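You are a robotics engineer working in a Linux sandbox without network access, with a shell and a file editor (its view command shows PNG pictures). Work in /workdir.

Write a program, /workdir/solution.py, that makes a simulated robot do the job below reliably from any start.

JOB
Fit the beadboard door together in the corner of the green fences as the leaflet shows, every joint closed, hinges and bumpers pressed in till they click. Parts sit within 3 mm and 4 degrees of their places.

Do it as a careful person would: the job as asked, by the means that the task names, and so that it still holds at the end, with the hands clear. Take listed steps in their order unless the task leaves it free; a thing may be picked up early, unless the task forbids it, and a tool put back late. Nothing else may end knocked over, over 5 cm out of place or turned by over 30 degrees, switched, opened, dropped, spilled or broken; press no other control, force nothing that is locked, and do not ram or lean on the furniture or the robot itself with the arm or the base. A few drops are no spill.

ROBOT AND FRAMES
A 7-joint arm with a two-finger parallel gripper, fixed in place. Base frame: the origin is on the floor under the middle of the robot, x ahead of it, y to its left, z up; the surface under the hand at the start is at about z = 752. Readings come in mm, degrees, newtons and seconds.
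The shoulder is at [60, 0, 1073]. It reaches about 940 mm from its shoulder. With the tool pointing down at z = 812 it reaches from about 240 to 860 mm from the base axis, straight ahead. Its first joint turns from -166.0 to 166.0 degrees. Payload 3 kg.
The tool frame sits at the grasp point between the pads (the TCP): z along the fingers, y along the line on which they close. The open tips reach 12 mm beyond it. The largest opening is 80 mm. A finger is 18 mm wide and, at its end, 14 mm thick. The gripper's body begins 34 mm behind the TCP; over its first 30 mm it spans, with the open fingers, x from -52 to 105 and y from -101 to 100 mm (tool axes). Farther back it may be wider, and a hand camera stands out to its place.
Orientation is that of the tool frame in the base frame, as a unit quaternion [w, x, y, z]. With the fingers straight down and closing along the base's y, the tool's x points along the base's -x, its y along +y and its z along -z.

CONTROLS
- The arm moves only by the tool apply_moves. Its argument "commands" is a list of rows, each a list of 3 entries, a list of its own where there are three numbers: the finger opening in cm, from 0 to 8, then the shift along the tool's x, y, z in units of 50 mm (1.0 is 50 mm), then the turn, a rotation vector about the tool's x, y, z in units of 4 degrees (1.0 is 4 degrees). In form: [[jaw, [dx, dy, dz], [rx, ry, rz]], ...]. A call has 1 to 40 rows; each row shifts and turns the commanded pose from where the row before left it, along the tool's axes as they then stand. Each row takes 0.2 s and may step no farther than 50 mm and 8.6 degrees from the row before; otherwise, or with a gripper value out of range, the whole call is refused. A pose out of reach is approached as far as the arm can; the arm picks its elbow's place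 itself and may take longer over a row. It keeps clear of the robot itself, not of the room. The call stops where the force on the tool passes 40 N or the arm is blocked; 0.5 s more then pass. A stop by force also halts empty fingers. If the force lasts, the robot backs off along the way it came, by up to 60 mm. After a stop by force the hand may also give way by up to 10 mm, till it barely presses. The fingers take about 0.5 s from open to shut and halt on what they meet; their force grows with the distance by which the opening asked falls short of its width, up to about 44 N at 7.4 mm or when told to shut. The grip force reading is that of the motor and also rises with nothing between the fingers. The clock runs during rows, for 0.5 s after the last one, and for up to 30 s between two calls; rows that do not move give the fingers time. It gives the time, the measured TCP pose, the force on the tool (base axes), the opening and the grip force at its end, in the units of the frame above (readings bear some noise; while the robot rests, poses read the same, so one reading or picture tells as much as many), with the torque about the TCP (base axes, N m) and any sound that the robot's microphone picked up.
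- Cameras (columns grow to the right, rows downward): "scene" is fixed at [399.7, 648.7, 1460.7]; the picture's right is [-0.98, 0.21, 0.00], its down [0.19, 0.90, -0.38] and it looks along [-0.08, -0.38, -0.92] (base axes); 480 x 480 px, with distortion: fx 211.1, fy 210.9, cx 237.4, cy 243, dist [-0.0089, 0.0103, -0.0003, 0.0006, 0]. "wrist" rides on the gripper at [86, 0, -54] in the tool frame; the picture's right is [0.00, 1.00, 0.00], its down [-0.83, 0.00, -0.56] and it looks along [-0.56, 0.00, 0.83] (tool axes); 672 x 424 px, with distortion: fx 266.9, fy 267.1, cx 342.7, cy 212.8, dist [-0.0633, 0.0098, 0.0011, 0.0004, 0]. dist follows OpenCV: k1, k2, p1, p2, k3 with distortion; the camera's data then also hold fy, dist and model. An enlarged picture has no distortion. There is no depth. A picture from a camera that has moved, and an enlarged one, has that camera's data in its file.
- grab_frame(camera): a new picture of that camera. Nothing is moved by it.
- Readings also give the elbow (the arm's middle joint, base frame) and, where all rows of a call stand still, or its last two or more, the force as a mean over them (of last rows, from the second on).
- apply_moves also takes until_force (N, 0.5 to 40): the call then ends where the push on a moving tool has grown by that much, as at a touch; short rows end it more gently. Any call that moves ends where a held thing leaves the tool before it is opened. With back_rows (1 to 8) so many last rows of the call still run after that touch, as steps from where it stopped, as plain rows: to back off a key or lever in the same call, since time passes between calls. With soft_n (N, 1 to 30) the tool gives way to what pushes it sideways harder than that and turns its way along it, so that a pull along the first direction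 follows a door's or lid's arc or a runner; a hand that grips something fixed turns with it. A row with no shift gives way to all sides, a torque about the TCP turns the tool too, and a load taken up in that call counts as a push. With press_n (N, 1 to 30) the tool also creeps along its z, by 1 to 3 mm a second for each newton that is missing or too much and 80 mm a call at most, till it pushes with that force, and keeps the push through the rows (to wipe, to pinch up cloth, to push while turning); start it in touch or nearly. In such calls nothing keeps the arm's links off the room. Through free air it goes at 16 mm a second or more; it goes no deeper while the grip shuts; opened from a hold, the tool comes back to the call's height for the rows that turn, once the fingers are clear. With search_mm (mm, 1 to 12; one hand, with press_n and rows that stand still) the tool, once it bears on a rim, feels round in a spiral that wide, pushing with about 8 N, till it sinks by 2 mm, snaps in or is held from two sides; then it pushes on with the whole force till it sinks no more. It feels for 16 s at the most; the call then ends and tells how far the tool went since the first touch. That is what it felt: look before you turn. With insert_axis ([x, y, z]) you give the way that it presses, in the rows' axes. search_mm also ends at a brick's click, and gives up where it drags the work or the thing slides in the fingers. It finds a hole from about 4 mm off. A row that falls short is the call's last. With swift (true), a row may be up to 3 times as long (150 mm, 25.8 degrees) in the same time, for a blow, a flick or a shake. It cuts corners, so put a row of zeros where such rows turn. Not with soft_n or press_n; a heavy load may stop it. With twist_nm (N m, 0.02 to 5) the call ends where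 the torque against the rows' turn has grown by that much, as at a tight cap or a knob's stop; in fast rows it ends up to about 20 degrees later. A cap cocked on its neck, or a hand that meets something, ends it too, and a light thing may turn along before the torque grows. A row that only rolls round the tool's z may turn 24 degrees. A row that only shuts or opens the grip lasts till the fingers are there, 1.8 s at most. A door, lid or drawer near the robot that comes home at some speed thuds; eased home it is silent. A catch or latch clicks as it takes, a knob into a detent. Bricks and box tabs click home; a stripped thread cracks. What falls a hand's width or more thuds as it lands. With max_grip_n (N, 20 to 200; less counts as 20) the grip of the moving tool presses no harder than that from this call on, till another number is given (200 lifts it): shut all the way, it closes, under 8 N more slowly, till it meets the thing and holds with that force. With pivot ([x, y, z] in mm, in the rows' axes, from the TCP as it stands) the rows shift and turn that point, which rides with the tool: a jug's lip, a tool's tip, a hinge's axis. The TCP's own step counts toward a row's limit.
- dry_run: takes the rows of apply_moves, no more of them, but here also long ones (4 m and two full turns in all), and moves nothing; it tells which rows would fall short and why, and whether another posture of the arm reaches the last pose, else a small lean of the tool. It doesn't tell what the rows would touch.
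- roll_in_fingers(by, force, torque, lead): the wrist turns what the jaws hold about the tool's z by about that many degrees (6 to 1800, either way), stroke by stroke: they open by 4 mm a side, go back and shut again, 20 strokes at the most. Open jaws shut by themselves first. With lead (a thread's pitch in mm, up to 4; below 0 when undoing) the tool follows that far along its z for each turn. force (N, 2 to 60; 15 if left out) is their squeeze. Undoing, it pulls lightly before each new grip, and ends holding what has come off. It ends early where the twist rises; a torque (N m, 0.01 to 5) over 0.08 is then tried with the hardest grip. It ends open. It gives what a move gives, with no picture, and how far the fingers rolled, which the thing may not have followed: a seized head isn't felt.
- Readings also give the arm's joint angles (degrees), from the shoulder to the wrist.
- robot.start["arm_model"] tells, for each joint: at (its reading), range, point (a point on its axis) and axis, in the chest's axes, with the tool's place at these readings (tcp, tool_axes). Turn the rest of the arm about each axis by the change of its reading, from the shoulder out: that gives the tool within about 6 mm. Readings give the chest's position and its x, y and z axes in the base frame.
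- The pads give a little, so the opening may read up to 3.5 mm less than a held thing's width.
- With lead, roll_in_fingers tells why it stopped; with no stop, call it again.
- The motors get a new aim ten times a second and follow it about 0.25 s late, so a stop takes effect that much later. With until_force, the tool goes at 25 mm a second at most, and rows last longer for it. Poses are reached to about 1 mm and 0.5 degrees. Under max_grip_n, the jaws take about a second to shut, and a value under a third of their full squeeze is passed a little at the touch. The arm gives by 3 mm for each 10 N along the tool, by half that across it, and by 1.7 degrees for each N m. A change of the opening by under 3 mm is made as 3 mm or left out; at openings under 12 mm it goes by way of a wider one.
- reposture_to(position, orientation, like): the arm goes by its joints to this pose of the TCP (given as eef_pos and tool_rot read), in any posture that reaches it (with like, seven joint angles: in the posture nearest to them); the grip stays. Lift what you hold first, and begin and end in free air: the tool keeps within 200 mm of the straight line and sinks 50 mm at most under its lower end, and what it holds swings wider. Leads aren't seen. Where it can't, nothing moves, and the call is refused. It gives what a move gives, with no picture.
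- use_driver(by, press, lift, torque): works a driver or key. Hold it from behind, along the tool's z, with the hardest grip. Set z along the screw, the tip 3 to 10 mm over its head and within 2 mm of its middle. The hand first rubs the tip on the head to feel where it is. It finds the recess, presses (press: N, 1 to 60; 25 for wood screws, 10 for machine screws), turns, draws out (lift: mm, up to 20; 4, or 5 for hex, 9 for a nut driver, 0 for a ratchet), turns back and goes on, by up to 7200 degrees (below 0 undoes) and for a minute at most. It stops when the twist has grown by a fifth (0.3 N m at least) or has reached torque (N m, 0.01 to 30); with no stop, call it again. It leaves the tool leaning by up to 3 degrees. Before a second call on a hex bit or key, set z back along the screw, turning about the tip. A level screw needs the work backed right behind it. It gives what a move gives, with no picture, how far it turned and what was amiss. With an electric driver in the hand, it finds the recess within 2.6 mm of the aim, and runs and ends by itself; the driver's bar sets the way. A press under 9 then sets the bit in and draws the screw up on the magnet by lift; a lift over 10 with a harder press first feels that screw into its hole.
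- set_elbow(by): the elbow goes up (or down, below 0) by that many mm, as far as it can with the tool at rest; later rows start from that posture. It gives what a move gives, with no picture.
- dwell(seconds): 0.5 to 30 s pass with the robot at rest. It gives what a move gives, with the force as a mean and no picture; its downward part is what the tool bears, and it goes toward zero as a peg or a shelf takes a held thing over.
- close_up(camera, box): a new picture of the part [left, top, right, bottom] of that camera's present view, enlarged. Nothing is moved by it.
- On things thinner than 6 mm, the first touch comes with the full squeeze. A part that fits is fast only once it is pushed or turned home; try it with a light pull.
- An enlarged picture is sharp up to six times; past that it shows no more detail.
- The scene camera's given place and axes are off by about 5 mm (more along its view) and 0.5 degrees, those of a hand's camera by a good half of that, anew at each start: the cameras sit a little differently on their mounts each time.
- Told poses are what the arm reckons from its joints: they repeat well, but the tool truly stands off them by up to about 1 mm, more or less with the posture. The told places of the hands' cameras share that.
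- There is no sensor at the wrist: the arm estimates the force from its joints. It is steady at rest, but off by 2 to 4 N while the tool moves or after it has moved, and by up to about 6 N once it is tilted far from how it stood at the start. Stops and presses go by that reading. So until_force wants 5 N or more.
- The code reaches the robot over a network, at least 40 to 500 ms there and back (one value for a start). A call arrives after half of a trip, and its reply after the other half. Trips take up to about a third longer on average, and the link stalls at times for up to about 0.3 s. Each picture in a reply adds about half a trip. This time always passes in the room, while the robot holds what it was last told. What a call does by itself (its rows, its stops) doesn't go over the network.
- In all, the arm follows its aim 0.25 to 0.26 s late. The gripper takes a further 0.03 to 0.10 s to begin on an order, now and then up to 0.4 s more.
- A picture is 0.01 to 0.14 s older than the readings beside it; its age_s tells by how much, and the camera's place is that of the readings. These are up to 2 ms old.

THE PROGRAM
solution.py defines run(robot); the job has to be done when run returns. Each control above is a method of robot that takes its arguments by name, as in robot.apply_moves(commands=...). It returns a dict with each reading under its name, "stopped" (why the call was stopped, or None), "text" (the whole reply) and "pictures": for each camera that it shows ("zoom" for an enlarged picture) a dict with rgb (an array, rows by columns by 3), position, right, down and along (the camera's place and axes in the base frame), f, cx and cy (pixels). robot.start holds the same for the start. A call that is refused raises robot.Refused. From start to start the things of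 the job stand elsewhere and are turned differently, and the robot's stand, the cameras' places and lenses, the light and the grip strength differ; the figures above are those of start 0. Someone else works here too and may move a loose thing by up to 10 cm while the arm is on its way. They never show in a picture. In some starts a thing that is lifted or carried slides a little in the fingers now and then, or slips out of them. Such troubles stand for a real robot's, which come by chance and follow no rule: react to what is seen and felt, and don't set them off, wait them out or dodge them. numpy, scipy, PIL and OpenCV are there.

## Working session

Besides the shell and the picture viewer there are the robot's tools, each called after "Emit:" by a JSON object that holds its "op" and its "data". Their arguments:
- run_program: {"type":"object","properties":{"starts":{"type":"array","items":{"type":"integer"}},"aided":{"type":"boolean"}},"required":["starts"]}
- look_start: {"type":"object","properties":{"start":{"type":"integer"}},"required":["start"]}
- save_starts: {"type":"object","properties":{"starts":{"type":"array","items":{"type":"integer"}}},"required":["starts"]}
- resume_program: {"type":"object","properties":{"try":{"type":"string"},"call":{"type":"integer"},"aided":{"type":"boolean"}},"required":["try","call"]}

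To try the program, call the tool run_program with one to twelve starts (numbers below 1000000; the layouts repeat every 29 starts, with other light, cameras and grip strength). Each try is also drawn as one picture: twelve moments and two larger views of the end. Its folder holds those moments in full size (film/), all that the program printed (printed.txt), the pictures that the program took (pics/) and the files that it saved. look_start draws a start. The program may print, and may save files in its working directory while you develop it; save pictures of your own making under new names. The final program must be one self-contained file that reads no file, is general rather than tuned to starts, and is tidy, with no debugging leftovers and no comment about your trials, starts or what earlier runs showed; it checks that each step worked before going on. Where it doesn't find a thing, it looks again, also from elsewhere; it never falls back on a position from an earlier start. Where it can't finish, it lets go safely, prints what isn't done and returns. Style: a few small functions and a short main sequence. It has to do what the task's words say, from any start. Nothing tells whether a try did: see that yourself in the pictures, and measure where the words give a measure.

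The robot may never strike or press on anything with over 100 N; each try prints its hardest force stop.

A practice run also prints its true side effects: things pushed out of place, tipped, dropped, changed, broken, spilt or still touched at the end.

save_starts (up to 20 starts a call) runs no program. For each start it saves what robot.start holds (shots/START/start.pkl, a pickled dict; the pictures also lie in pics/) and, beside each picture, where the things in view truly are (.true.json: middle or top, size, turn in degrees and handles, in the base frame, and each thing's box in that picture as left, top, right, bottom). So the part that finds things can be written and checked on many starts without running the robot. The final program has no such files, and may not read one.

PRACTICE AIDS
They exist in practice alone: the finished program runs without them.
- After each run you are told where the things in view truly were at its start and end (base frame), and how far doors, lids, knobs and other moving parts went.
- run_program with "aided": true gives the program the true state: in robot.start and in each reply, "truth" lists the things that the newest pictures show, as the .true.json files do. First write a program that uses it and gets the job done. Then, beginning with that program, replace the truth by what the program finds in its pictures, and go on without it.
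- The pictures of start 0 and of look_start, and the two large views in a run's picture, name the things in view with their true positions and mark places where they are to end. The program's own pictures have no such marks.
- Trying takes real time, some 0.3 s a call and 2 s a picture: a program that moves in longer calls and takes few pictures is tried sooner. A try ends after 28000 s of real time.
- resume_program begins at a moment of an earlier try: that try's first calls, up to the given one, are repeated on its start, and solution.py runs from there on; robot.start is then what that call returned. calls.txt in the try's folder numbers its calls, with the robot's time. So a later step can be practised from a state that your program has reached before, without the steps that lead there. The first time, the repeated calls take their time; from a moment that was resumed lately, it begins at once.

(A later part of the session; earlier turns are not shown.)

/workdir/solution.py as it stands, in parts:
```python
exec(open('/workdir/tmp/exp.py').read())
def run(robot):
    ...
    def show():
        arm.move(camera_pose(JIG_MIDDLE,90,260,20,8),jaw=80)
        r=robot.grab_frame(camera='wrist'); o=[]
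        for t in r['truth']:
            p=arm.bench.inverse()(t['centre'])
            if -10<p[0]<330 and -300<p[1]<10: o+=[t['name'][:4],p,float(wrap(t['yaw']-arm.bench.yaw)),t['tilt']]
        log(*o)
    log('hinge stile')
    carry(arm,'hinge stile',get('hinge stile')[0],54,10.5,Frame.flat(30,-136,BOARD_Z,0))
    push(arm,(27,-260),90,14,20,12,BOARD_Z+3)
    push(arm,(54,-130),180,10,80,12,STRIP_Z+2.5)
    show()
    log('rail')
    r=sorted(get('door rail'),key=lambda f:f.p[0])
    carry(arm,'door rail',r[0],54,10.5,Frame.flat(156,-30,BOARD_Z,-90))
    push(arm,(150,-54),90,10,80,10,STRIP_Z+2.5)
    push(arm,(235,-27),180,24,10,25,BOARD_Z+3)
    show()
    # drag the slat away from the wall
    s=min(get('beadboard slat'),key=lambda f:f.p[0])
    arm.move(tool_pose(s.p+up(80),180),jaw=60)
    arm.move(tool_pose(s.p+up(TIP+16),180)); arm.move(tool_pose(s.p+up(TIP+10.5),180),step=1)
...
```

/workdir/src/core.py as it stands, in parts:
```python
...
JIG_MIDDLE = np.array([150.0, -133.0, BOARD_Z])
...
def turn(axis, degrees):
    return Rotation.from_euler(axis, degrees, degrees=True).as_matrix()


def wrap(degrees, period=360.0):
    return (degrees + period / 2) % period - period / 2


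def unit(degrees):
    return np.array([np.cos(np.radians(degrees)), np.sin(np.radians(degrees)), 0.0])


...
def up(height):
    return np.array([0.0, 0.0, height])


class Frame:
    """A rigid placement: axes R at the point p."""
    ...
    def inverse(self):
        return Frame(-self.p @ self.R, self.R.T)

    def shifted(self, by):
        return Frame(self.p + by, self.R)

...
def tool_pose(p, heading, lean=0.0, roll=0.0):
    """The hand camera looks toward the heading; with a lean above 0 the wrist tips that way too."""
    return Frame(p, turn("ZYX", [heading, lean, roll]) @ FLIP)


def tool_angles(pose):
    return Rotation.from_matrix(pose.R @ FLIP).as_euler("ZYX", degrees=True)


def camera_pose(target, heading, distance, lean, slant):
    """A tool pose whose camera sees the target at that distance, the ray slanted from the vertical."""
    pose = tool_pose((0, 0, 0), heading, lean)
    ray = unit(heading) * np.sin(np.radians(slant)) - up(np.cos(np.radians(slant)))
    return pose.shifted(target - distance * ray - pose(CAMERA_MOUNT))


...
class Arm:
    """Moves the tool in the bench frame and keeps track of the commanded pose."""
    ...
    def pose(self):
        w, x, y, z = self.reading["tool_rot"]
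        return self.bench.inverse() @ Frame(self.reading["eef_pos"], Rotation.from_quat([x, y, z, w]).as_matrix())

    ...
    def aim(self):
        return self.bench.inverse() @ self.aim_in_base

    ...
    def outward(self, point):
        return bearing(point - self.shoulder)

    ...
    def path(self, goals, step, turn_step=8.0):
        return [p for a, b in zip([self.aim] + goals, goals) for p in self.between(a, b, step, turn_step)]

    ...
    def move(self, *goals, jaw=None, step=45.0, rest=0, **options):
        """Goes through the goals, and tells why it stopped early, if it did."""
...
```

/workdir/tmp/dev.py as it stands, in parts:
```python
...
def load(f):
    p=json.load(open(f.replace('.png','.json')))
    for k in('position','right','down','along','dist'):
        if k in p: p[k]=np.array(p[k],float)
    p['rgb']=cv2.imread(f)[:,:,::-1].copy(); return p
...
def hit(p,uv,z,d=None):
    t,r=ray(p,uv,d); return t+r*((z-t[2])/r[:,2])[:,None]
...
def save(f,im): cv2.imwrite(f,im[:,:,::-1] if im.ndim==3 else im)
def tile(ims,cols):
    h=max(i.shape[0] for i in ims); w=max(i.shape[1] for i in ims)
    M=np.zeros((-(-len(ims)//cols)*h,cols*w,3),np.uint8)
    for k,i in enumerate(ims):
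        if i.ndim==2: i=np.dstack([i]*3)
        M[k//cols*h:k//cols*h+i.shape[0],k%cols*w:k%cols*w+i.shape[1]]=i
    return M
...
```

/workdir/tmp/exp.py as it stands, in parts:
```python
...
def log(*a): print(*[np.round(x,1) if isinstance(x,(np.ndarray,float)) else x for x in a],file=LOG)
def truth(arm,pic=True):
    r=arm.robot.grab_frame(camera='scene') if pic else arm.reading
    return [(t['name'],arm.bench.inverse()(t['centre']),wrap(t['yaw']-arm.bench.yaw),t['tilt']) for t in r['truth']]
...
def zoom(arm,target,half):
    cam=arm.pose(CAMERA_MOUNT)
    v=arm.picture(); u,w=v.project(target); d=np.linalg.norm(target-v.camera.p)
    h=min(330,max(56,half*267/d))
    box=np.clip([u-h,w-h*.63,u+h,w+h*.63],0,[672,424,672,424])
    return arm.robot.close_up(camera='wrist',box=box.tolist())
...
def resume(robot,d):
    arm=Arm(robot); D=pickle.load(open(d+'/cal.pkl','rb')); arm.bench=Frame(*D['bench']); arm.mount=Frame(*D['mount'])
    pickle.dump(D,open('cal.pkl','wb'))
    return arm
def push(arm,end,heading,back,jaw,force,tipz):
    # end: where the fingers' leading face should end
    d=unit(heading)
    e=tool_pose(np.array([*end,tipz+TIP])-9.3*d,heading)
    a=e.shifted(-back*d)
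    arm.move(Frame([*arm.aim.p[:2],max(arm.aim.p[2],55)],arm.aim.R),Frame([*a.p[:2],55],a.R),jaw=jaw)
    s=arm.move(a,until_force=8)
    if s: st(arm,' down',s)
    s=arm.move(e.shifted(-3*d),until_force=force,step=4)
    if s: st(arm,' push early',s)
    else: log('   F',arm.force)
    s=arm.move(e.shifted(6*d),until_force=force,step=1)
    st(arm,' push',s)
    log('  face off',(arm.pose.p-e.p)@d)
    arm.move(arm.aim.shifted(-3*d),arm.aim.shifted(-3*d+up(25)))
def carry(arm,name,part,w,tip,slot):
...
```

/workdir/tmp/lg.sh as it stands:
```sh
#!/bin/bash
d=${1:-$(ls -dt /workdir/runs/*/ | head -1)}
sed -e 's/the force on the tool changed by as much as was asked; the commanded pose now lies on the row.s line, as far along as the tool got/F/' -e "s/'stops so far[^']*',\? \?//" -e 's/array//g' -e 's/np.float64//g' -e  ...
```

View /workdir/tmp/m1.png

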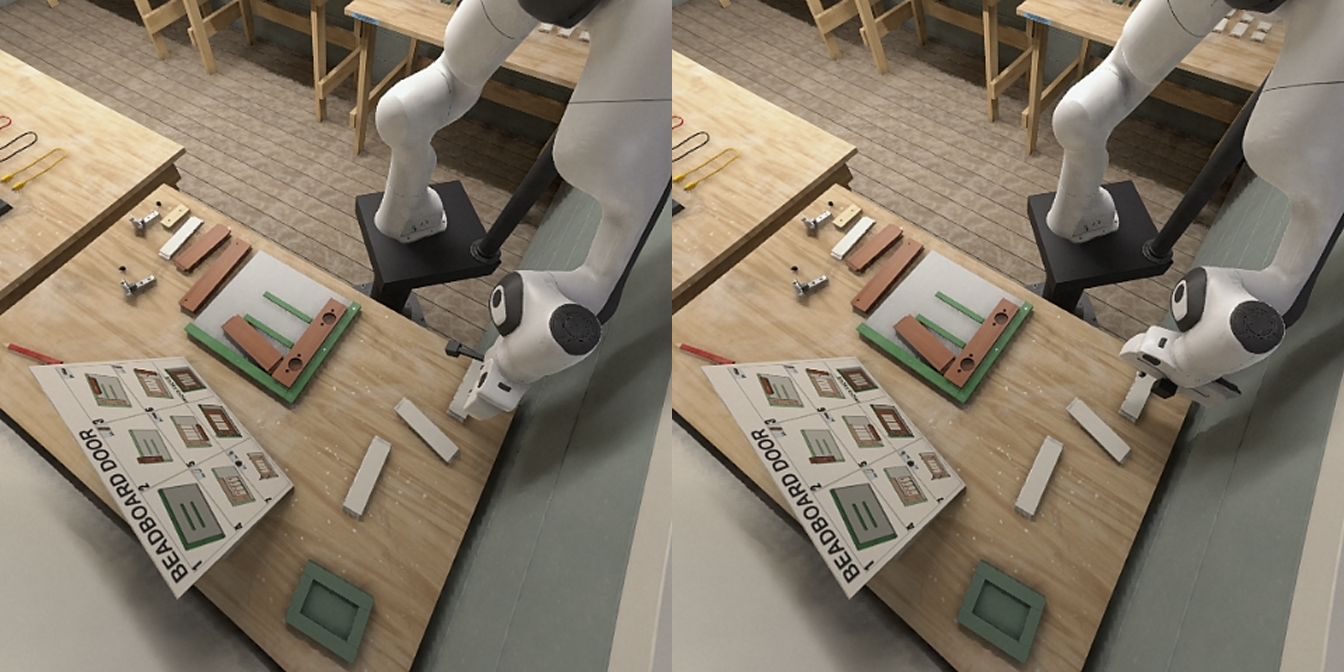

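```bash
cd /workdir && grep -n -o "^.\{0,30\}\|stops so far[^']*" runs/012_start0/log.txt | grep -B1 "stops so far" | head -20; python3 -c "
import sys; sys.path.insert(0,'tmp')
from dev import *
ims=[]
for s in range(29):
    st=pickle.load(open(f'shots/{s}/start.pkl','rb')); p=st['pictures']['scene']
    print(s,np.round(p['position']),np.round(st['eef_pos']))
    im=cv2.resize(p['rgb'],(256,256),interpolation=cv2.INTER_AREA); cv2.putText(im,str(s),(5,20),0,.7,(255,0,0),2); ims.append(im)
save('tmp/m1.png',tile(ims,6))
"
```

```text
22:drag t 118.7 p [-360.  -244.9 
22:stops so far: 1, the hardest at 51 N
--
24: descend t 124.8 p [-361.6 -24
24:stops so far: 3, the hardest at 51 N
--
26: lower t 134.4 p [  96.2 -146.
26:stops so far: 3, the hardest at 51 N
--
28: push t 146.6 p [ 100.5 -139.5
28:stops so far: 3, the hardest at 51 N
--
31: push t 157.8 p [  75.5 -218.2
31:stops so far: 3, the hardest at 51 N
--
36: lower t 177.1 p [ 137.8 -145.
36:stops so far: 3, the hardest at 51 N
--
38: push t 189.1 p [ 143.9 -140.1
38:stops so far: 3, the hardest at 51 N
0 [ 400.  649. 1461.] [396. 278. 997.]
1 [ 220.  648. 1461.] [ 388.   11. 1086.]
2 [ 400.  648. 1461.] [ 424. -120. 1058.]
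3 [ 400. -497. 1462.] [ 309.  434. 1035.]
4 [ 400.  499. 1461.] [ 490.   76. 1071.]
5 [ 400.  649. 1461.] [ 119.  530. 1057.]
6 [ 400.  649. 1460.] [ 157.  378. 1024.]
7 [ 400. -497. 1302.] [ 360.  428. 1086.]
8 [ 400.  500. 1300.] [ 358.  327. 1057.]
9 [ 221. -498. 1302.] [ 470.  -82. 1078.]
10 [ 401. -498. 1301.] [ 450.  -32. 1058.]
11 [ 222. -498. 1301.] [ 486.   36. 1056.]
12 [ 400.  649. 1461.] [ 328.  406. 1064.]
13 [ 400. -497. 1302.] [ 433.  220. 1001.]
14 [ 400. -497. 1303.] [ 469.  125. 1052.]
15 [ 400. -497. 1302.] [ 436.  264. 1029.]
16 [  52.  650. 1461.] [ 500.  169. 1034.]
17 [ 401. -647. 1462.] [ 362.  427. 1048.]
18 [ 401. -497. 1302.] [ 499.  193. 1029.]
19 [ 401. -647. 1303.] [484. 131. 991.]
20 [ 400. -497. 1462.] [ 556.   63. 1068.]
21 [ 401. -497. 1303.] [ 473.  108. 1049.]
22 [ 400. -498. 1461.] [ 330.  409. 1072.]
23 [ 399. -647. 1463.] [ 411.  284. 1037.]
24 [  52.  649. 1461.] [ 406.   88. 1037.]
25 [ 400.  649. 1461.] [ 175.  440. 1016.]
26 [ 222.  500. 1461.] [ 476.  -36. 1055.]
27 [  52.  650. 1301.] [413. 158. 991.]
28 [ 400. -647. 1462.] [ 398.  277. 1053.]
```

View /workdir/tmp/m1.png

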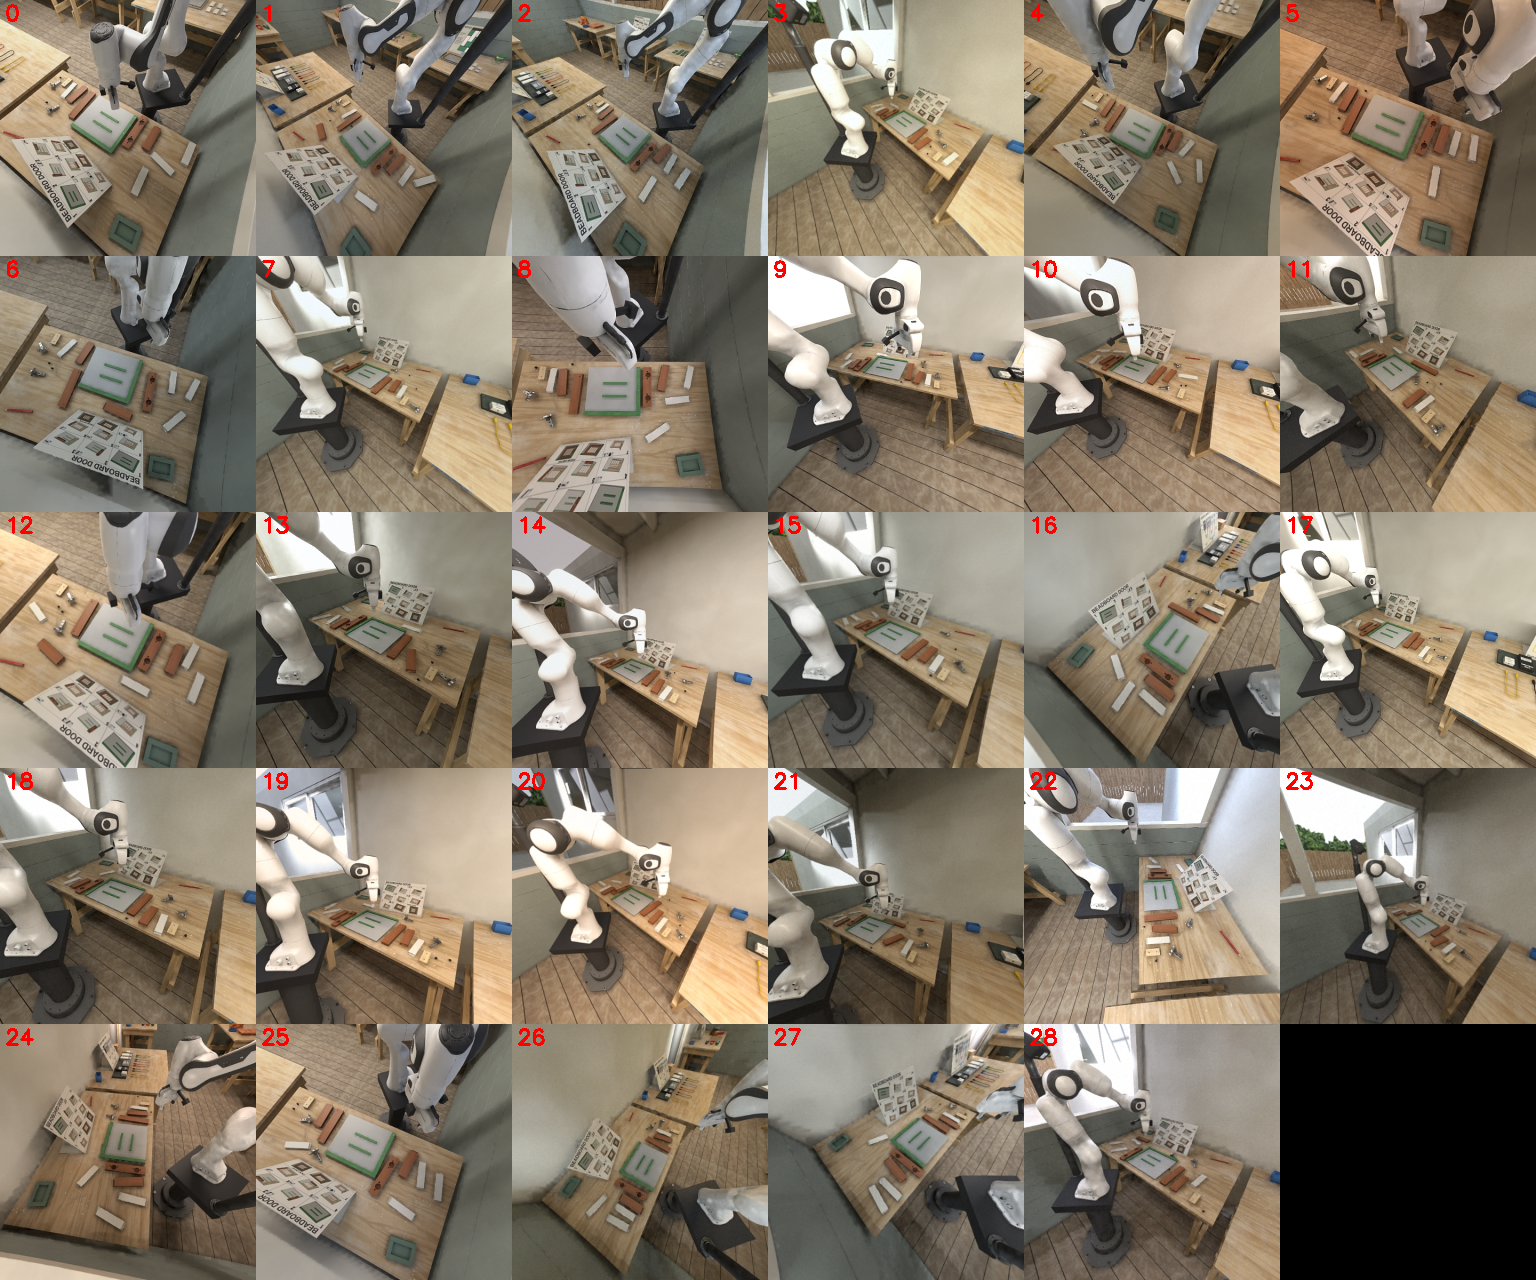

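```bash
cd /workdir && cat tmp/lay.py | head -40; python3 -c "
import sys; sys.path.insert(0,'tmp')
from dev import *
import json,glob
p=load('start0/pics/000_scene.png'); print(hit(p,[[345,180]],740))
for s in range(29):
    T={}
    for f in glob.glob(f'shots/{s}/**/*.true.json',recursive=True):
        for t in json.load(open(f)) if isinstance(json.load(open(f)),list) else json.load(open(f))['things']:
            T[(t['name'],tuple(np.round(t['centre'])))]=t
    b=sorted([(round(np.degrees(np.arctan2(c[1],c[0]-60))),round(np.hypot(c[0]-60,c[1])),n[:9]) for n,c in T],reverse=True)
    print(s,b[:3])
"; cat runs/012_start0/pics/080_wrist.json | head -c 600
```

```text
import sys; sys.path.insert(0,'/workdir/tmp')
from dev import *
J=json.load(open('/workdir/tmp/jigs0.json'))
ims=[];allp={}
for s in range(29):
    t=json.load(open(f'/workdir/shots/{s}/pics/000_scene.true.json'))['things']+json.load(open(f'/workdir/shots/{s}/pics/000_wrist.true.json'))['things']
    x0,y0,yaw=J[str(s)]; yaw=round(yaw/45)*45
    Rj=Rot.from_euler('z',-yaw,degrees=True).as_matrix()[:2,:2]
    im=np.full((250,400,3),255,np.uint8)
    px=lambda P:np.int32(np.c_[(np.atleast_2d(P)[:,0]+600)/3.6,(480-np.atleast_2d(P)[:,1])/3.6]*16)
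    cv2.polylines(im,[px([[-24,24],[324,24],[324,-290],[-24,-290]])],True,(0,150,0),1,16,4)
    sh=Rj@([60-x0,-y0]); cv2.circle(im,tuple(px(sh)[0]),int(799/3.6*16),(200,200,200),1,16,4)
    for o in t:
        c=Rj@(np.array(o['centre'][:2])-[x0,y0]); a=np.radians(o['yaw']-yaw); w,l=o['size'][:2]
        if 'hinge' in o['name'] and 'press' in o['name']: w,l=81,62
        R=np.array([[np.cos(a),-np.sin(a)],[np.sin(a),np.cos(a)]])
        P=c+np.array([[w,l],[-w,l],[-w,-l],[w,-l]])/2@R.T
        col=dict(h=(200,0,0),c=(200,0,200),d=(150,80,0),b=(0,0,255),p=(0,0,0))[o['name'][0]]
        cv2.polylines(im,[px(P)],True,col,1,16,4); cv2.line(im,tuple(px(c)[0]),tuple(px(c+R[:,0]*w/2)[0]),col,1,16,4)
        allp.setdefault(o['name'],[]).append([*c,(o['yaw']-yaw+180)%360-180])
    cv2.putText(im,str(s),(5,20),0,.6,(0,0,0)); ims.append(im)
    allp.setdefault('shoulder',[]).append([*sh,0])
save('/workdir/tmp/m1.png',tile(ims,5))
for k,v in allp.items(): print(k,np.min(v,0).round(),np.max(v,0).round())
[[-168.17719926  167.99645508  740.        ]]
0 [(96, 604, 'beadboard'), (80, 635, 'beadboard'), (73, 475, 'door rail')]
1 [(102, 703, 'beadboard'), (92, 655, 'beadboard'), (85, 579, 'door rail')]
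2 [(87, 636, 'beadboard'), (81, 538, 'beadboard'), (74, 468, 'door rail')]
3 [(89, 714, 'beadboard'), (84, 631, 'beadboard'), (79, 572, 'door rail')]
4 [(88, 734, 'beadboard'), (84, 557, 'beadboard'), (75, 487, 'door rail')]
5 [(95, 738, 'beadboard'), (88, 669, 'beadboard'), (82, 623, 'door rail')]
6 [(99, 719, 'beadboard'), (92, 611, 'beadboard'), (84, 830, 'beadboard')]
7 [(93, 745, 'beadboard'), (92, 617, 'beadboard'), (88, 553, 'door rail')]
8 [(90, 632, 'beadboard'), (76, 532, 'door rail'), (75, 700, 'beadboard')]
9 [(79, 546, 'beadboard'), (78, 722, 'beadboard'), (70, 530, 'door rail')]
10 [(86, 524, 'beadboard'), (80, 701, 'beadboard'), (71, 504, 'door rail')]
11 [(55, 643, 'beadboard'), (44, 684, 'beadboard'), (39, 591, 'door rail')]
12 [(94, 634, 'beadboard'), (90, 794, 'beadboard'), (86, 622, 'door rail')]
13 [(97, 620, 'beadboard'), (86, 566, 'beadboard'), (81, 788, 'beadboard')]
14 [(96, 756, 'beadboard'), (87, 672, 'beadboard'), (81, 637, 'door rail')]
15 [(96, 587, 'beadboard'), (89, 663, 'beadboard'), (76, 519, 'door rail')]
16 [(90, 636, 'beadboard'), (86, 785, 'beadboard'), (83, 589, 'door rail')]
17 [(97, 711, 'beadboard'), (86, 664, 'beadboard'), (77, 597, 'door rail')]
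18 [(84, 750, 'beadboard'), (83, 613, 'beadboard'), (74, 563, 'door rail')]
19 [(86, 696, 'beadboard'), (82, 565, 'beadboard'), (71, 491, 'door rail')]
20 [(97, 747, 'beadboard'), (92, 617, 'beadboard'), (87, 560, 'door rail')]
21 [(97, 731, 'beadboard'), (92, 640, 'beadboard'), (88, 564, 'door rail')]
22 [(52, 735, 'beadboard'), (46, 637, 'beadboard'), (37, 615, 'door rail')]
23 [(100, 718, 'beadboard'), (91, 616, 'beadboard'), (85, 568, 'door rail')]
24 [(82, 689, 'beadboard'), (80, 538, 'beadboard'), (69, 521, 'door rail')]
25 [(87, 787, 'beadboard'), (81, 695, 'beadboard'), (75, 618, 'door rail')]
26 [(87, 681, 'beadboard'), (82, 627, 'beadboard'), (78, 828, 'beadboard')]
27 [(92, 747, 'beadboard'), (88, 676, 'beadboard'), (77, 662, 'door rail')]
28 [(90, 662, 'beadboard'), (83, 514, 'beadboard'), (71, 714, 'beadboard')]
{"position": [651.9, 196.3, 884.6], "right": [-0.8684, -0.4959, -0.0055], "down": [-0.4345, 0.7552, 0.4909], "along": [-0.2393, 0.4286, -0.8712], "f": 266.9, "cx": 342.7, "cy": 212.8, "fy": 267.1, "dist": [-0.0633, 0.0098, 0.0011, 0.0004, 0], "model": "radial", "age_s": 0.04}
```

```bash
cd /workdir && python3 - <<'E'
s=open('tmp/exp.py').read()
s=s.replace("""    s=arm.move(e.shifted(6*d),until_force=force,step=1)
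    st(arm,' push',s)
    log('  face off',(arm.pose.p-e.p)@d)
    arm.move(arm.aim.shifted(-3*d),arm.aim.shifted(-3*d+up(25)))""","""    s=arm.move(e.shifted((4+force*.6)*d),until_force=force,step=1.5)
    log('  face off',(arm.pose.p-e.p)@d,'aim',(arm.aim.p-e.p)@d,'F',arm.force,'stopped' if s else '')
    b=e.shifted(((arm.pose.p-e.p)@d-4)*d)
    arm.move(b,b,b.shifted(up(25)))""")
s+='''
_mv=Arm.move
def _move(self,*g,**k):
    s=_mv(self,*g,**k)
    if s and 'as much as was asked' not in s: st(self,'!!STOP '+s[:150]); log('   joints',self.reading['joint angles'],self.reading['elbow'])
    snd=[l for l in self.reading['text'].split('\\n') if 'sound' in l.lower() or 'click' in l or 'thud' in l or 'heard' in l]
    if snd: log('   SOUND',snd)
    return s
Arm.move=_move
'''
open('tmp/exp.py','w').write(s)
s=open('solution.py').read()
s=s.replace("arm.move(camera_pose(JIG_MIDDLE,90,260,20,8),jaw=80)\n        r=robot.grab_frame(camera='wrist'); o=[]","r=robot.grab_frame(camera='scene'); o=[]")
s=s.replace("    log('rail')\n    r=sorted","    log('rail')\n    r=sorted")
open('solution.py','w').write(s)
E
cat solution.py | head -12
```

```text
exec(open('/workdir/tmp/exp.py').read())
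def run(robot):
    arm=resume(robot,'/workdir/runs/010_start0')
    T=truth(arm)
    def get(n): return [Frame.flat(*t[1][:2],0,t[2]) for t in truth(arm) if t[0]==n and t[1][2]<12]
    def show():
        r=robot.grab_frame(camera='scene'); o=[]
        for t in r['truth']:
            p=arm.bench.inverse()(t['centre'])
            if -10<p[0]<330 and -300<p[1]<10: o+=[t['name'][:4],p,float(wrap(t['yaw']-arm.bench.yaw)),t['tilt']]
        log(*o)
    log('hinge stile')
```

Emit:
{"op": "resume_program", "data": {"try": "runs/010_start0", "call": 13, "aided": true}}

```text
start 0: the program ran to its end; ended at 354 s after 187 calls; force stops 0; side effects: none; picture: runs/013_start0/film.png
truly, at the start (base frame, mm): hinge stile middle [286.0, 387.0, 749.0], turned -45.0 degrees; closing stile middle [625.0, 96.0, 749.0], turned 138.0 degrees; door rail middle [195.0, 455.0, 749.0], turned -44.0 degrees; door rail middle [659.0, -7.0, 749.0], turned 131.0 degrees; beadboard slat middle [175.0, 625.0, 746.0], turned -148.0 degrees; beadboard slat middle [725.0, -64.0, 746.0], turned -40.0 degrees; beadboard slat middle [332.0, 691.0, 746.0], turned 140.0 degrees; beadboard slat middle [-7.0, 600.0, 746.0], turned -44.0 degrees; press-in hinge middle [826.0, -149.0, 758.0], turned -141.0 degrees; press-in hinge middle [837.0, 89.0, 758.0], turned -154.0 degrees; door bumper middle [795.0, -215.0, 746.0], turned 113.0 degrees; door leaflet middle [690.0, 557.0, 873.0], turned -56.0 degrees
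truly, at the end (base frame, mm): hinge stile middle [397.0, 360.0, 761.0], turned -45.0 degrees; closing stile middle [556.0, 200.0, 761.0], turned 135.0 degrees; door rail middle [550.0, 353.0, 761.0], turned -135.0 degrees; door rail middle [405.0, 207.0, 761.0], turned 45.0 degrees; beadboard slat middle [462.0, 295.0, 765.0], turned -45.0 degrees; beadboard slat middle [492.0, 265.0, 765.0], turned -45.0 degrees; beadboard slat middle [522.0, 235.0, 765.0], turned -45.0 degrees; beadboard slat middle [432.0, 326.0, 765.0], turned -45.0 degrees; press-in hinge middle [837.0, 89.0, 758.0], turned -154.0 degrees; door leaflet middle [690.0, 557.0, 873.0], turned -56.0 degrees
```

```bash
cd /workdir && bash tmp/lg.sh | cut -c1-330 | grep -v "^ w\|^ F\|lower"; tail -3 runs/013_start0/calls.txt
```

```text
hinge stile
moved ('hinge stile', ([-84.01395393, -96.60109687, 9.21228701]), (-0.22568389377784115), 0)
 face off 0.1 aim 0.1 F [ 0.6 -2.5 1.2] stopped
 face off 0.3 aim 0.3 F [3.3 1. 0.2] stopped
hing [ 27.6 -131. 21.2] -0.2 0
rail
 face off -0.1 aim -0.1 F [0. 0.4 0.6] stopped
 face off 0.3 aim 0.3 F [ 3.1 2.1 -0.6] stopped
hing [ 27.6 -131. 21.2] -0.2 0 door [140.4 -27.5 21.2] -90.2 0
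drag t 110.3 p [-358. -246.1 24.9] a [-1.799e+02 -1.000e-01 0.000e+00] F [-2.3 -0.3 5.5] w 60.1 0.1 []
slat 0 [-368.8 -242.6 0. ]
 face off 0.6 aim 0.6 F [0.9 1.1 0.9] stopped
 face off 0.2 aim 0.2 F [-0.4 -4.2 2.1] stopped
hing [ 27.6 -131. 21.2] -0.2 0 door [140.4 -27.5 21.2] -90.2 0 bead [ 76.4 -130.5 25.2] -0.2 0
slat 1 [-317.4 -98.5 0. ]
 face off 1.1 aim 1.1 F [1.1 0.7 0.5] stopped
 face off -0.0 aim -0.0 F [-0.4 -0.7 1.1] stopped
hing [ 27.6 -131. 21.2] -0.2 0 door [140.4 -27.5 21.2] -90.2 0 bead [ 118.8 -130.6 25.2] -0.2 0 bead [ 75.7 -129.8 25.2] -0.2 0
slat 2 [ 558.3 -200.2 0. ]
 face off 1.7 aim 1.7 F [2.4 2.1 1.3] stopped
 face off 0.1 aim 0.1 F [ 0.2 -2.1 2. ] stopped
hing [ 26.9 -130.3 21.2] -0.2 0 door [140.4 -27.5 21.2] -90.2 0 bead [ 118.1 -129.9 25.2] -0.2 0 bead [ 161.2 -130.8 25.2] -0.2 0 bead [ 75.7 -129.8 25.2] -0.2 0
slat 3 [-252.4 58.9 0. ]
 face off 2.2 aim 2.2 F [2.3 1.5 0.8] stopped
 face off -0.2 aim -0.2 F [-0.1 -1.4 1.6] stopped
hing [ 26.9 -130.3 21.2] -0.2 0 door [140.4 -27.5 21.2] -90.2 0 bead [ 118.1 -129.9 25.2] -0.2 0 bead [ 161.2 -130.8 25.2] -0.2 0 bead [ 203.6 -131. 25.2] -0.2 0 bead [ 75.7 -129.8 25.2] -0.2 0
rail
 face off 0.9 aim 0.9 F [3. 0.3 0.1] stopped
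 face off 0.5 aim 0.5 F [-1.2 -1.3 0.8] stopped
hing [ 26.9 -130.3 21.2] -0.2 0 door [140.4 -27.5 21.2] -90.2 0 door [ 140.3 -233.3 21.2] 89.8 0 bead [ 118.1 -129.9 25.2] -0.2 0 bead [ 161.2 -130.8 25.2] -0.2 0 bead [ 203.6 -131. 25.2] -0.2 0 bead [ 75.7 -129.8 25.2] -0.2 0
closing
 face off -0.5 aim -0.5 F [ 0.3 -0.1 1.4] stopped
 face off 0.6 aim 0.6 F [2.3 1.5 0.4] stopped
hing [ 26.9 -130.3 21.2] -0.2 0 clos [ 252.4 -131.9 21.2] 179.8 0 door [140.4 -27.5 21.2] -90.2 0 door [ 140.3 -233.3 21.2] 89.8 0 bead [ 118.8 -130.6 25.2] -0.2 0 bead [ 161.2 -130.8 25.2] -0.2 0 bead [ 203.6 -131. 25.2] -0.2 0 bead [ 75.7 -129.8 25.2] -0.2 0
198 350.4 s grab_frame
199 353.6 s apply_moves
200 353.7 s close_up
```

```bash
cd /workdir && f=$(ls runs/013_start0/pics/*zoom.png | tail -1); cp $f tmp/m1.png
```

```text
(no output)
```

View /workdir/tmp/m1.png

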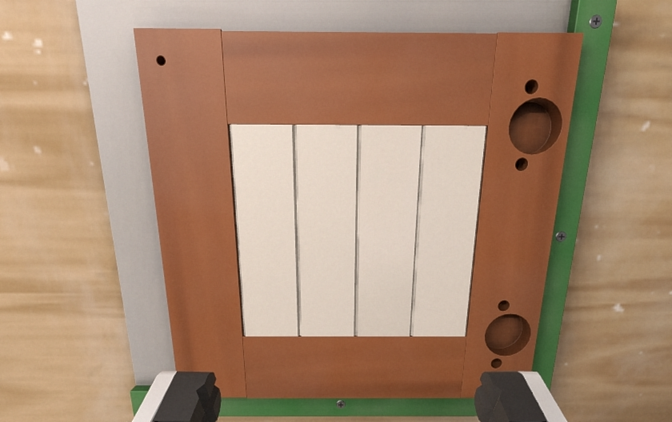

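```bash
cd /workdir && cat > tmp/far.py <<'E'
import sys; sys.path.insert(0,'/workdir/tmp')
from dev import *
J=json.load(open('/workdir/tmp/jigs0.json'))
for s in range(29):
    T={}
    for f in glob.glob(f'shots/{s}/pics/*.true.json'):
        for t in json.load(open(f))['things']: T[(t['name'],tuple(np.round(t['centre'])))]=t
    o=[]
    for (n,c),t in T.items():
        r=np.hypot(c[0]-60,c[1]); b=np.degrees(np.arctan2(c[1],c[0]-60))
        if n!='door leaflet' and r>770: o.append('%s %d/%d'%(n.split()[-1][:4],r,(t['yaw']-b+180)%360-180))
    print(s,len(T),', '.join(o))
E
python3 tmp/far.py
```

```text
0 12 hing 780/-129, hing 782/-160
1 13 rail 797/7, slat 846/-9
2 13 hing 803/-36, hing 850/-155, bump 788/152
3 12 
4 13 hing 840/-78
5 12 slat 846/69, hing 806/-42
6 12 slat 830/-162, hing 776/130
7 11 slat 835/-90, bump 787/173
8 12 slat 830/17, hing 820/-69, hing 854/55
9 12 hing 803/46, hing 849/21, bump 786/-80
10 13 slat 827/-121, hing 828/93
11 12 slat 797/155
12 12 rail 792/5, slat 794/42
13 11 slat 788/128, hing 773/-135
14 13 slat 855/-58, hing 856/-30, bump 862/32
15 13 hing 773/-77, hing 869/109, bump 825/-110
16 13 slat 841/-149, slat 784/-37, hing 771/48, bump 824/-101, bump 777/65
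17 12 hing 842/127, bump 784/-162
18 12 slat 806/47, hing 805/30, hing 788/175
19 13 hing 792/-152, hing 788/-66, bump 822/167
20 13 slat 782/167, bump 792/-114
21 13 slat 793/-161, bump 801/-113
22 10 slat 854/-17
23 12 slat 860/-30, hing 820/-47
24 12 hing 803/16, hing 870/11, bump 864/77
25 10 slat 814/-129, slat 870/-35, slat 786/-119
26 13 slat 827/-45, hing 794/87, hing 788/141, bump 829/-82
27 12 slat 870/-38, hing 790/-87, hing 805/-105, bump 847/129
28 12 rail 788/164, hing 794/-113
```

```bash
cd /workdir && cat > solution.py <<'E'
exec(open('/workdir/tmp/exp.py').read())
def lying(x,y,z,yaw):
    # hinge frame: z along arm, x up
    return Frame((x,y,z+19.3),turn('z',yaw)@turn('y',92.4)@turn('z',180))
def find(arm,name,near):
    T=[t for t in truth(arm)+[(t['name'],arm.bench.inverse()(t['centre']),wrap(t['yaw']-arm.bench.yaw),t['tilt']) for t in arm.robot.grab_frame(camera='wrist')['truth']] if t[0]==name]
    return min(T,key=lambda t:np.linalg.norm(t[1][:2]-near))
def say(arm): log('   ',[l[:300] for l in arm.reading['text'].split('\n')[11:]])
def hinge(arm,near,cup,off):
    arm.move(camera_pose(np.array([*near,0]),arm.outward(np.array([*near,0])),300,-5,24),jaw=40)
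    t=find(arm,'press-in hinge',near); log(t)
    g=t[1]*(1,1,0)+12*unit(t[2])
    a=tool_pose(g+up(14.5),t[2]+180,-10); b=tool_pose((170,-150,31+14.5),90,-10)
    arm.move(a.shifted(up(60)),jaw=34); arm.move(a.shifted(up(8))); arm.move(a,step=3,until_force=8)
    arm.move(jaw=0,rest=5); log('w',arm.width)
    arm.move(a.shifted(up(60)),b.shifted(up(30)),step=30); arm.move(b.shifted(up(3))); arm.move(b.shifted(up(-2)),step=1,until_force=6)
    arm.move(jaw=30,rest=3); arm.move(b.shifted(up(50)))
    t=find(arm,'press-in hinge',(170,-140)); log('staged',t)
    H=lying(*(t[1]-29*unit(t[2]))[:2],31,t[2])
    a=tool_pose(H((0,0,45))*(1,1,0)+up(31+16),t[2],48)
    arm.move(a.shifted(up(60))); arm.move(a.shifted(up(8)),rest=1); zoom(arm,H((0,0,20)),60); arm.move(a,step=3,until_force=8); st(arm,'at')
    arm.move(jaw=0,rest=5); log('w',arm.width)
    G=H.inverse()@arm.pose
    b=Frame((22.5+off[0],cup+off[1],31))@G
    log('place',b.p,tool_angles(b))
    arm.move(a.shifted(up(110)),b.shifted(up(70)+[60,0,0]),b.shifted(up(25)),step=30)
    arm.move(b.shifted(up(14)),rest=2); st(arm,'hover'); zoom(arm,np.array([22.5,cup,45]),70)
    s=arm.move(b.shifted(up(6)),step=1,until_force=6); st(arm,'touch',s); log('depth',(arm.pose.p-b.p))
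    ax=(arm.aim.R.T@[0,0,-1.]).tolist()
    s=arm.move(rest=10,press_n=28,search_mm=5,insert_axis=ax); st(arm,'search',s); log('depth',(arm.pose.p-b.p))
    zoom(arm,np.array([22.5,cup,45]),70)
    log(find(arm,'press-in hinge',(22,cup)))
    arm.aim_in_base=arm.bench@arm.pose
    arm.move(jaw=36,rest=4); zoom(arm,np.array([22.5,cup,45]),70); log(find(arm,'press-in hinge',(22,cup)))
    arm.move(arm.aim.shifted([40,0,20]),arm.aim.shifted([80,0,100]))
def run(robot):
    arm=resume(robot,'/workdir/runs/010_start0')
    B=arm.bench.inverse()
    hinge(arm,B((826,-149,0))[:2],-55,(0,0))
    hinge(arm,B((837,89,0))[:2],-205,(1.5,-1.5))
    arm.move(camera_pose(JIG_MIDDLE,180,260,20,8),jaw=80)
    robot.close_up(camera='wrist',box=[150,20,530,330])
E
```

```text
(no output)
```

Emit:
{"op": "resume_program", "data": {"try": "runs/013_start0", "call": 200, "aided": true}}

```text
start 0: the program ran to its end; ended at 479 s after 74 calls; force stops 0; side effects: none; picture: runs/014_start0/film.png
truly, at the start (base frame, mm): hinge stile middle [286.0, 387.0, 749.0], turned -45.0 degrees; closing stile middle [625.0, 96.0, 749.0], turned 138.0 degrees; door rail middle [195.0, 455.0, 749.0], turned -44.0 degrees; door rail middle [659.0, -7.0, 749.0], turned 131.0 degrees; beadboard slat middle [175.0, 625.0, 746.0], turned -148.0 degrees; beadboard slat middle [725.0, -64.0, 746.0], turned -40.0 degrees; beadboard slat middle [332.0, 691.0, 746.0], turned 140.0 degrees; beadboard slat middle [-7.0, 600.0, 746.0], turned -44.0 degrees; press-in hinge middle [826.0, -149.0, 758.0], turned -141.0 degrees; press-in hinge middle [837.0, 89.0, 758.0], turned -154.0 degrees; door bumper middle [795.0, -215.0, 746.0], turned 113.0 degrees; door leaflet middle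 [690.0, 557.0, 873.0], turned -56.0 degrees
truly, at the end (base frame, mm): hinge stile middle [393.0, 355.0, 761.0], turned -45.0 degrees; closing stile middle [561.0, 193.0, 761.0], turned 135.0 degrees; door rail middle [555.0, 346.0, 761.0], turned -135.0 degrees; door rail middle [408.0, 200.0, 761.0], turned 45.0 degrees; beadboard slat middle [466.0, 289.0, 765.0], turned -45.0 degrees; beadboard slat middle [496.0, 259.0, 765.0], turned -45.0 degrees; beadboard slat middle [526.0, 228.0, 765.0], turned -45.0 degrees; beadboard slat middle [436.0, 318.0, 765.0], turned -45.0 degrees; press-in hinge middle [442.0, 412.0, 802.0], turned -45.0 degrees; press-in hinge middle [337.0, 305.0, 801.0], turned -45.0 degrees; door leaflet middle [690.0, 557.0, 873.0], turned -56.0 degrees
```

```bash
cd /workdir && bash tmp/lg.sh | cut -c1-430; grep -i "search\|felt" runs/014_start0/log.txt | cut -c150-700; python3 -c "
import sys; sys.path.insert(0,'tmp')
from dev import *
fs=sorted(glob.glob('runs/014_start0/pics/*zoom.png'))[-9:]
save('tmp/m1.png',tile([cv2.resize(cv2.imread(f)[:,:,::-1],(504,316),interpolation=cv2.INTER_AREA) for f in fs],3))"
```

```text
('press-in hinge', ([ 689.90824011, -189.45279354, 18.21228701]), (-96.22568389377784), 92)
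w 17.6
staged ('press-in hinge', ([ 171.09085546, -137.91134049, 49.21228701]), (-89.22568389377784), 92)
at t 384.9 p [ 171.4 -154.4 46.7] a [-89. 48.1 0.1] F [-2. -0.8 4.1] w 30.4 0.0 []
w 17.6
place [ 20.8 -54.9 76.2] [-1.797e+02 -4.440e+01 -1.000e-01]
hover t 393.6 p [ 20.2 -55.3 89.7] a [-1.8e+02 -4.4e+01 -1.0e-01] F [-2.1 2.4 -0.3] w 17.6 44.1 []
touch t 396.4 p [ 20.9 -55. 82.3] a [-1.8e+02 -4.4e+01 -1.0e-01] F [-1.7 3.1 0.4] w 17.6 43.9 []
depth [ 0.1 -0.1 6.1]
!!STOP the pose was not reached t 412.7 p [ 27.9 -63.7 78. ] a [-178.9 -44.5 -1.1] F [-3.1 6.5 6.7] w 17.6 43.7 ['the tool went since the first touch: [-1.5, -11.2, -0.3]']
 joints [-28.3, 68.2, 64.6, 119.2, -25.5, 41.6, -90.4] [365.2, -79.8, 1156.9]
search t 412.7 p [ 27.9 -63.7 78. ] a [-178.9 -44.5 -1.1] F [-3.1 6.5 6.7] w 17.6 43.7 ['the tool went since the first touch: [-1.5, -11.2, -0.3]']
depth [ 7.1 -8.8 1.8]
('press-in hinge', ([ 29.96026072, -63.81575877, 62.21228701]), (-0.22568389377784115), 2)
('press-in hinge', ([ 31.37446331, -63.82132924, 62.21228701]), (-0.22568389377784115), 0)
('press-in hinge', ([530.08976944, -12.7523226 , 18.21228701]), (-109.22568389377784), 92)
w 17.6
staged ('press-in hinge', ([ 169.68222333, -136.49156743, 49.21228701]), (-90.22568389377784), 92)
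at t 446.9 p [ 169.8 -153. 46.4] a [-90.1 47.9 0.3] F [-2.2 -1.1 3.3] w 30.4 0.1 []
w 17.6
place [ 22.1 -206.6 76.7] [-179.8 -44.5 0. ]
hover t 455.5 p [ 22.2 -206.9 90.5] a [-179.9 -44.5 0.3] F [-0.9 2.1 0.4] w 17.6 43.7 []
touch t 457.3 p [ 22.1 -206.8 88.5] a [-179.9 -44.5 0.3] F [-1.3 1.3 1.1] w 17.6 44.1 ["stopped in row 4: F"]
depth [-0. -0.2 11.8]
!!STOP stopped in row 10: it sank and bears again, or is held from two sides; the commanded pose is now the measured one t 471.5 p [ 21. -211.8 77.8] a [-179.9 -44.9 0.3] F [-1. 3.3 1.1] w 17.6 44.3 ['the tool went since the first touch: [-4.4, -2.8, -11.0]', 
 joints [-47.6, 59.7, 66.1, 146.9, -28.0, 32.3, -91.9] [311.1, -163.1, 1203.0]
 SOUND ['heard: snap']
search t 471.5 p [ 21. -211.8 77.8] a [-179.9 -44.9 0.3] F [-1. 3.3 1.1] w 17.6 44.3 ['the tool went since the first touch: [-4.4, -2.8, -11.0]', 'heard: snap', 'stopped in row 10: it sank and bears again, or is held from two sides; the commanded pose is now t
depth [-1.1 -5.2 1.1]
('press-in hinge', ([ 23.01423499, -211.57486247, 61.21228701]), (-0.22568389377784115), 0)
('press-in hinge', ([ 23.01423499, -211.57486247, 61.21228701]), (-0.22568389377784115), 0)
3]']
11.0]', 'heard: snap', 'stopped in row 10: it sank and bears again, or is held from two sides; the commanded pose is now the measured one']
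```

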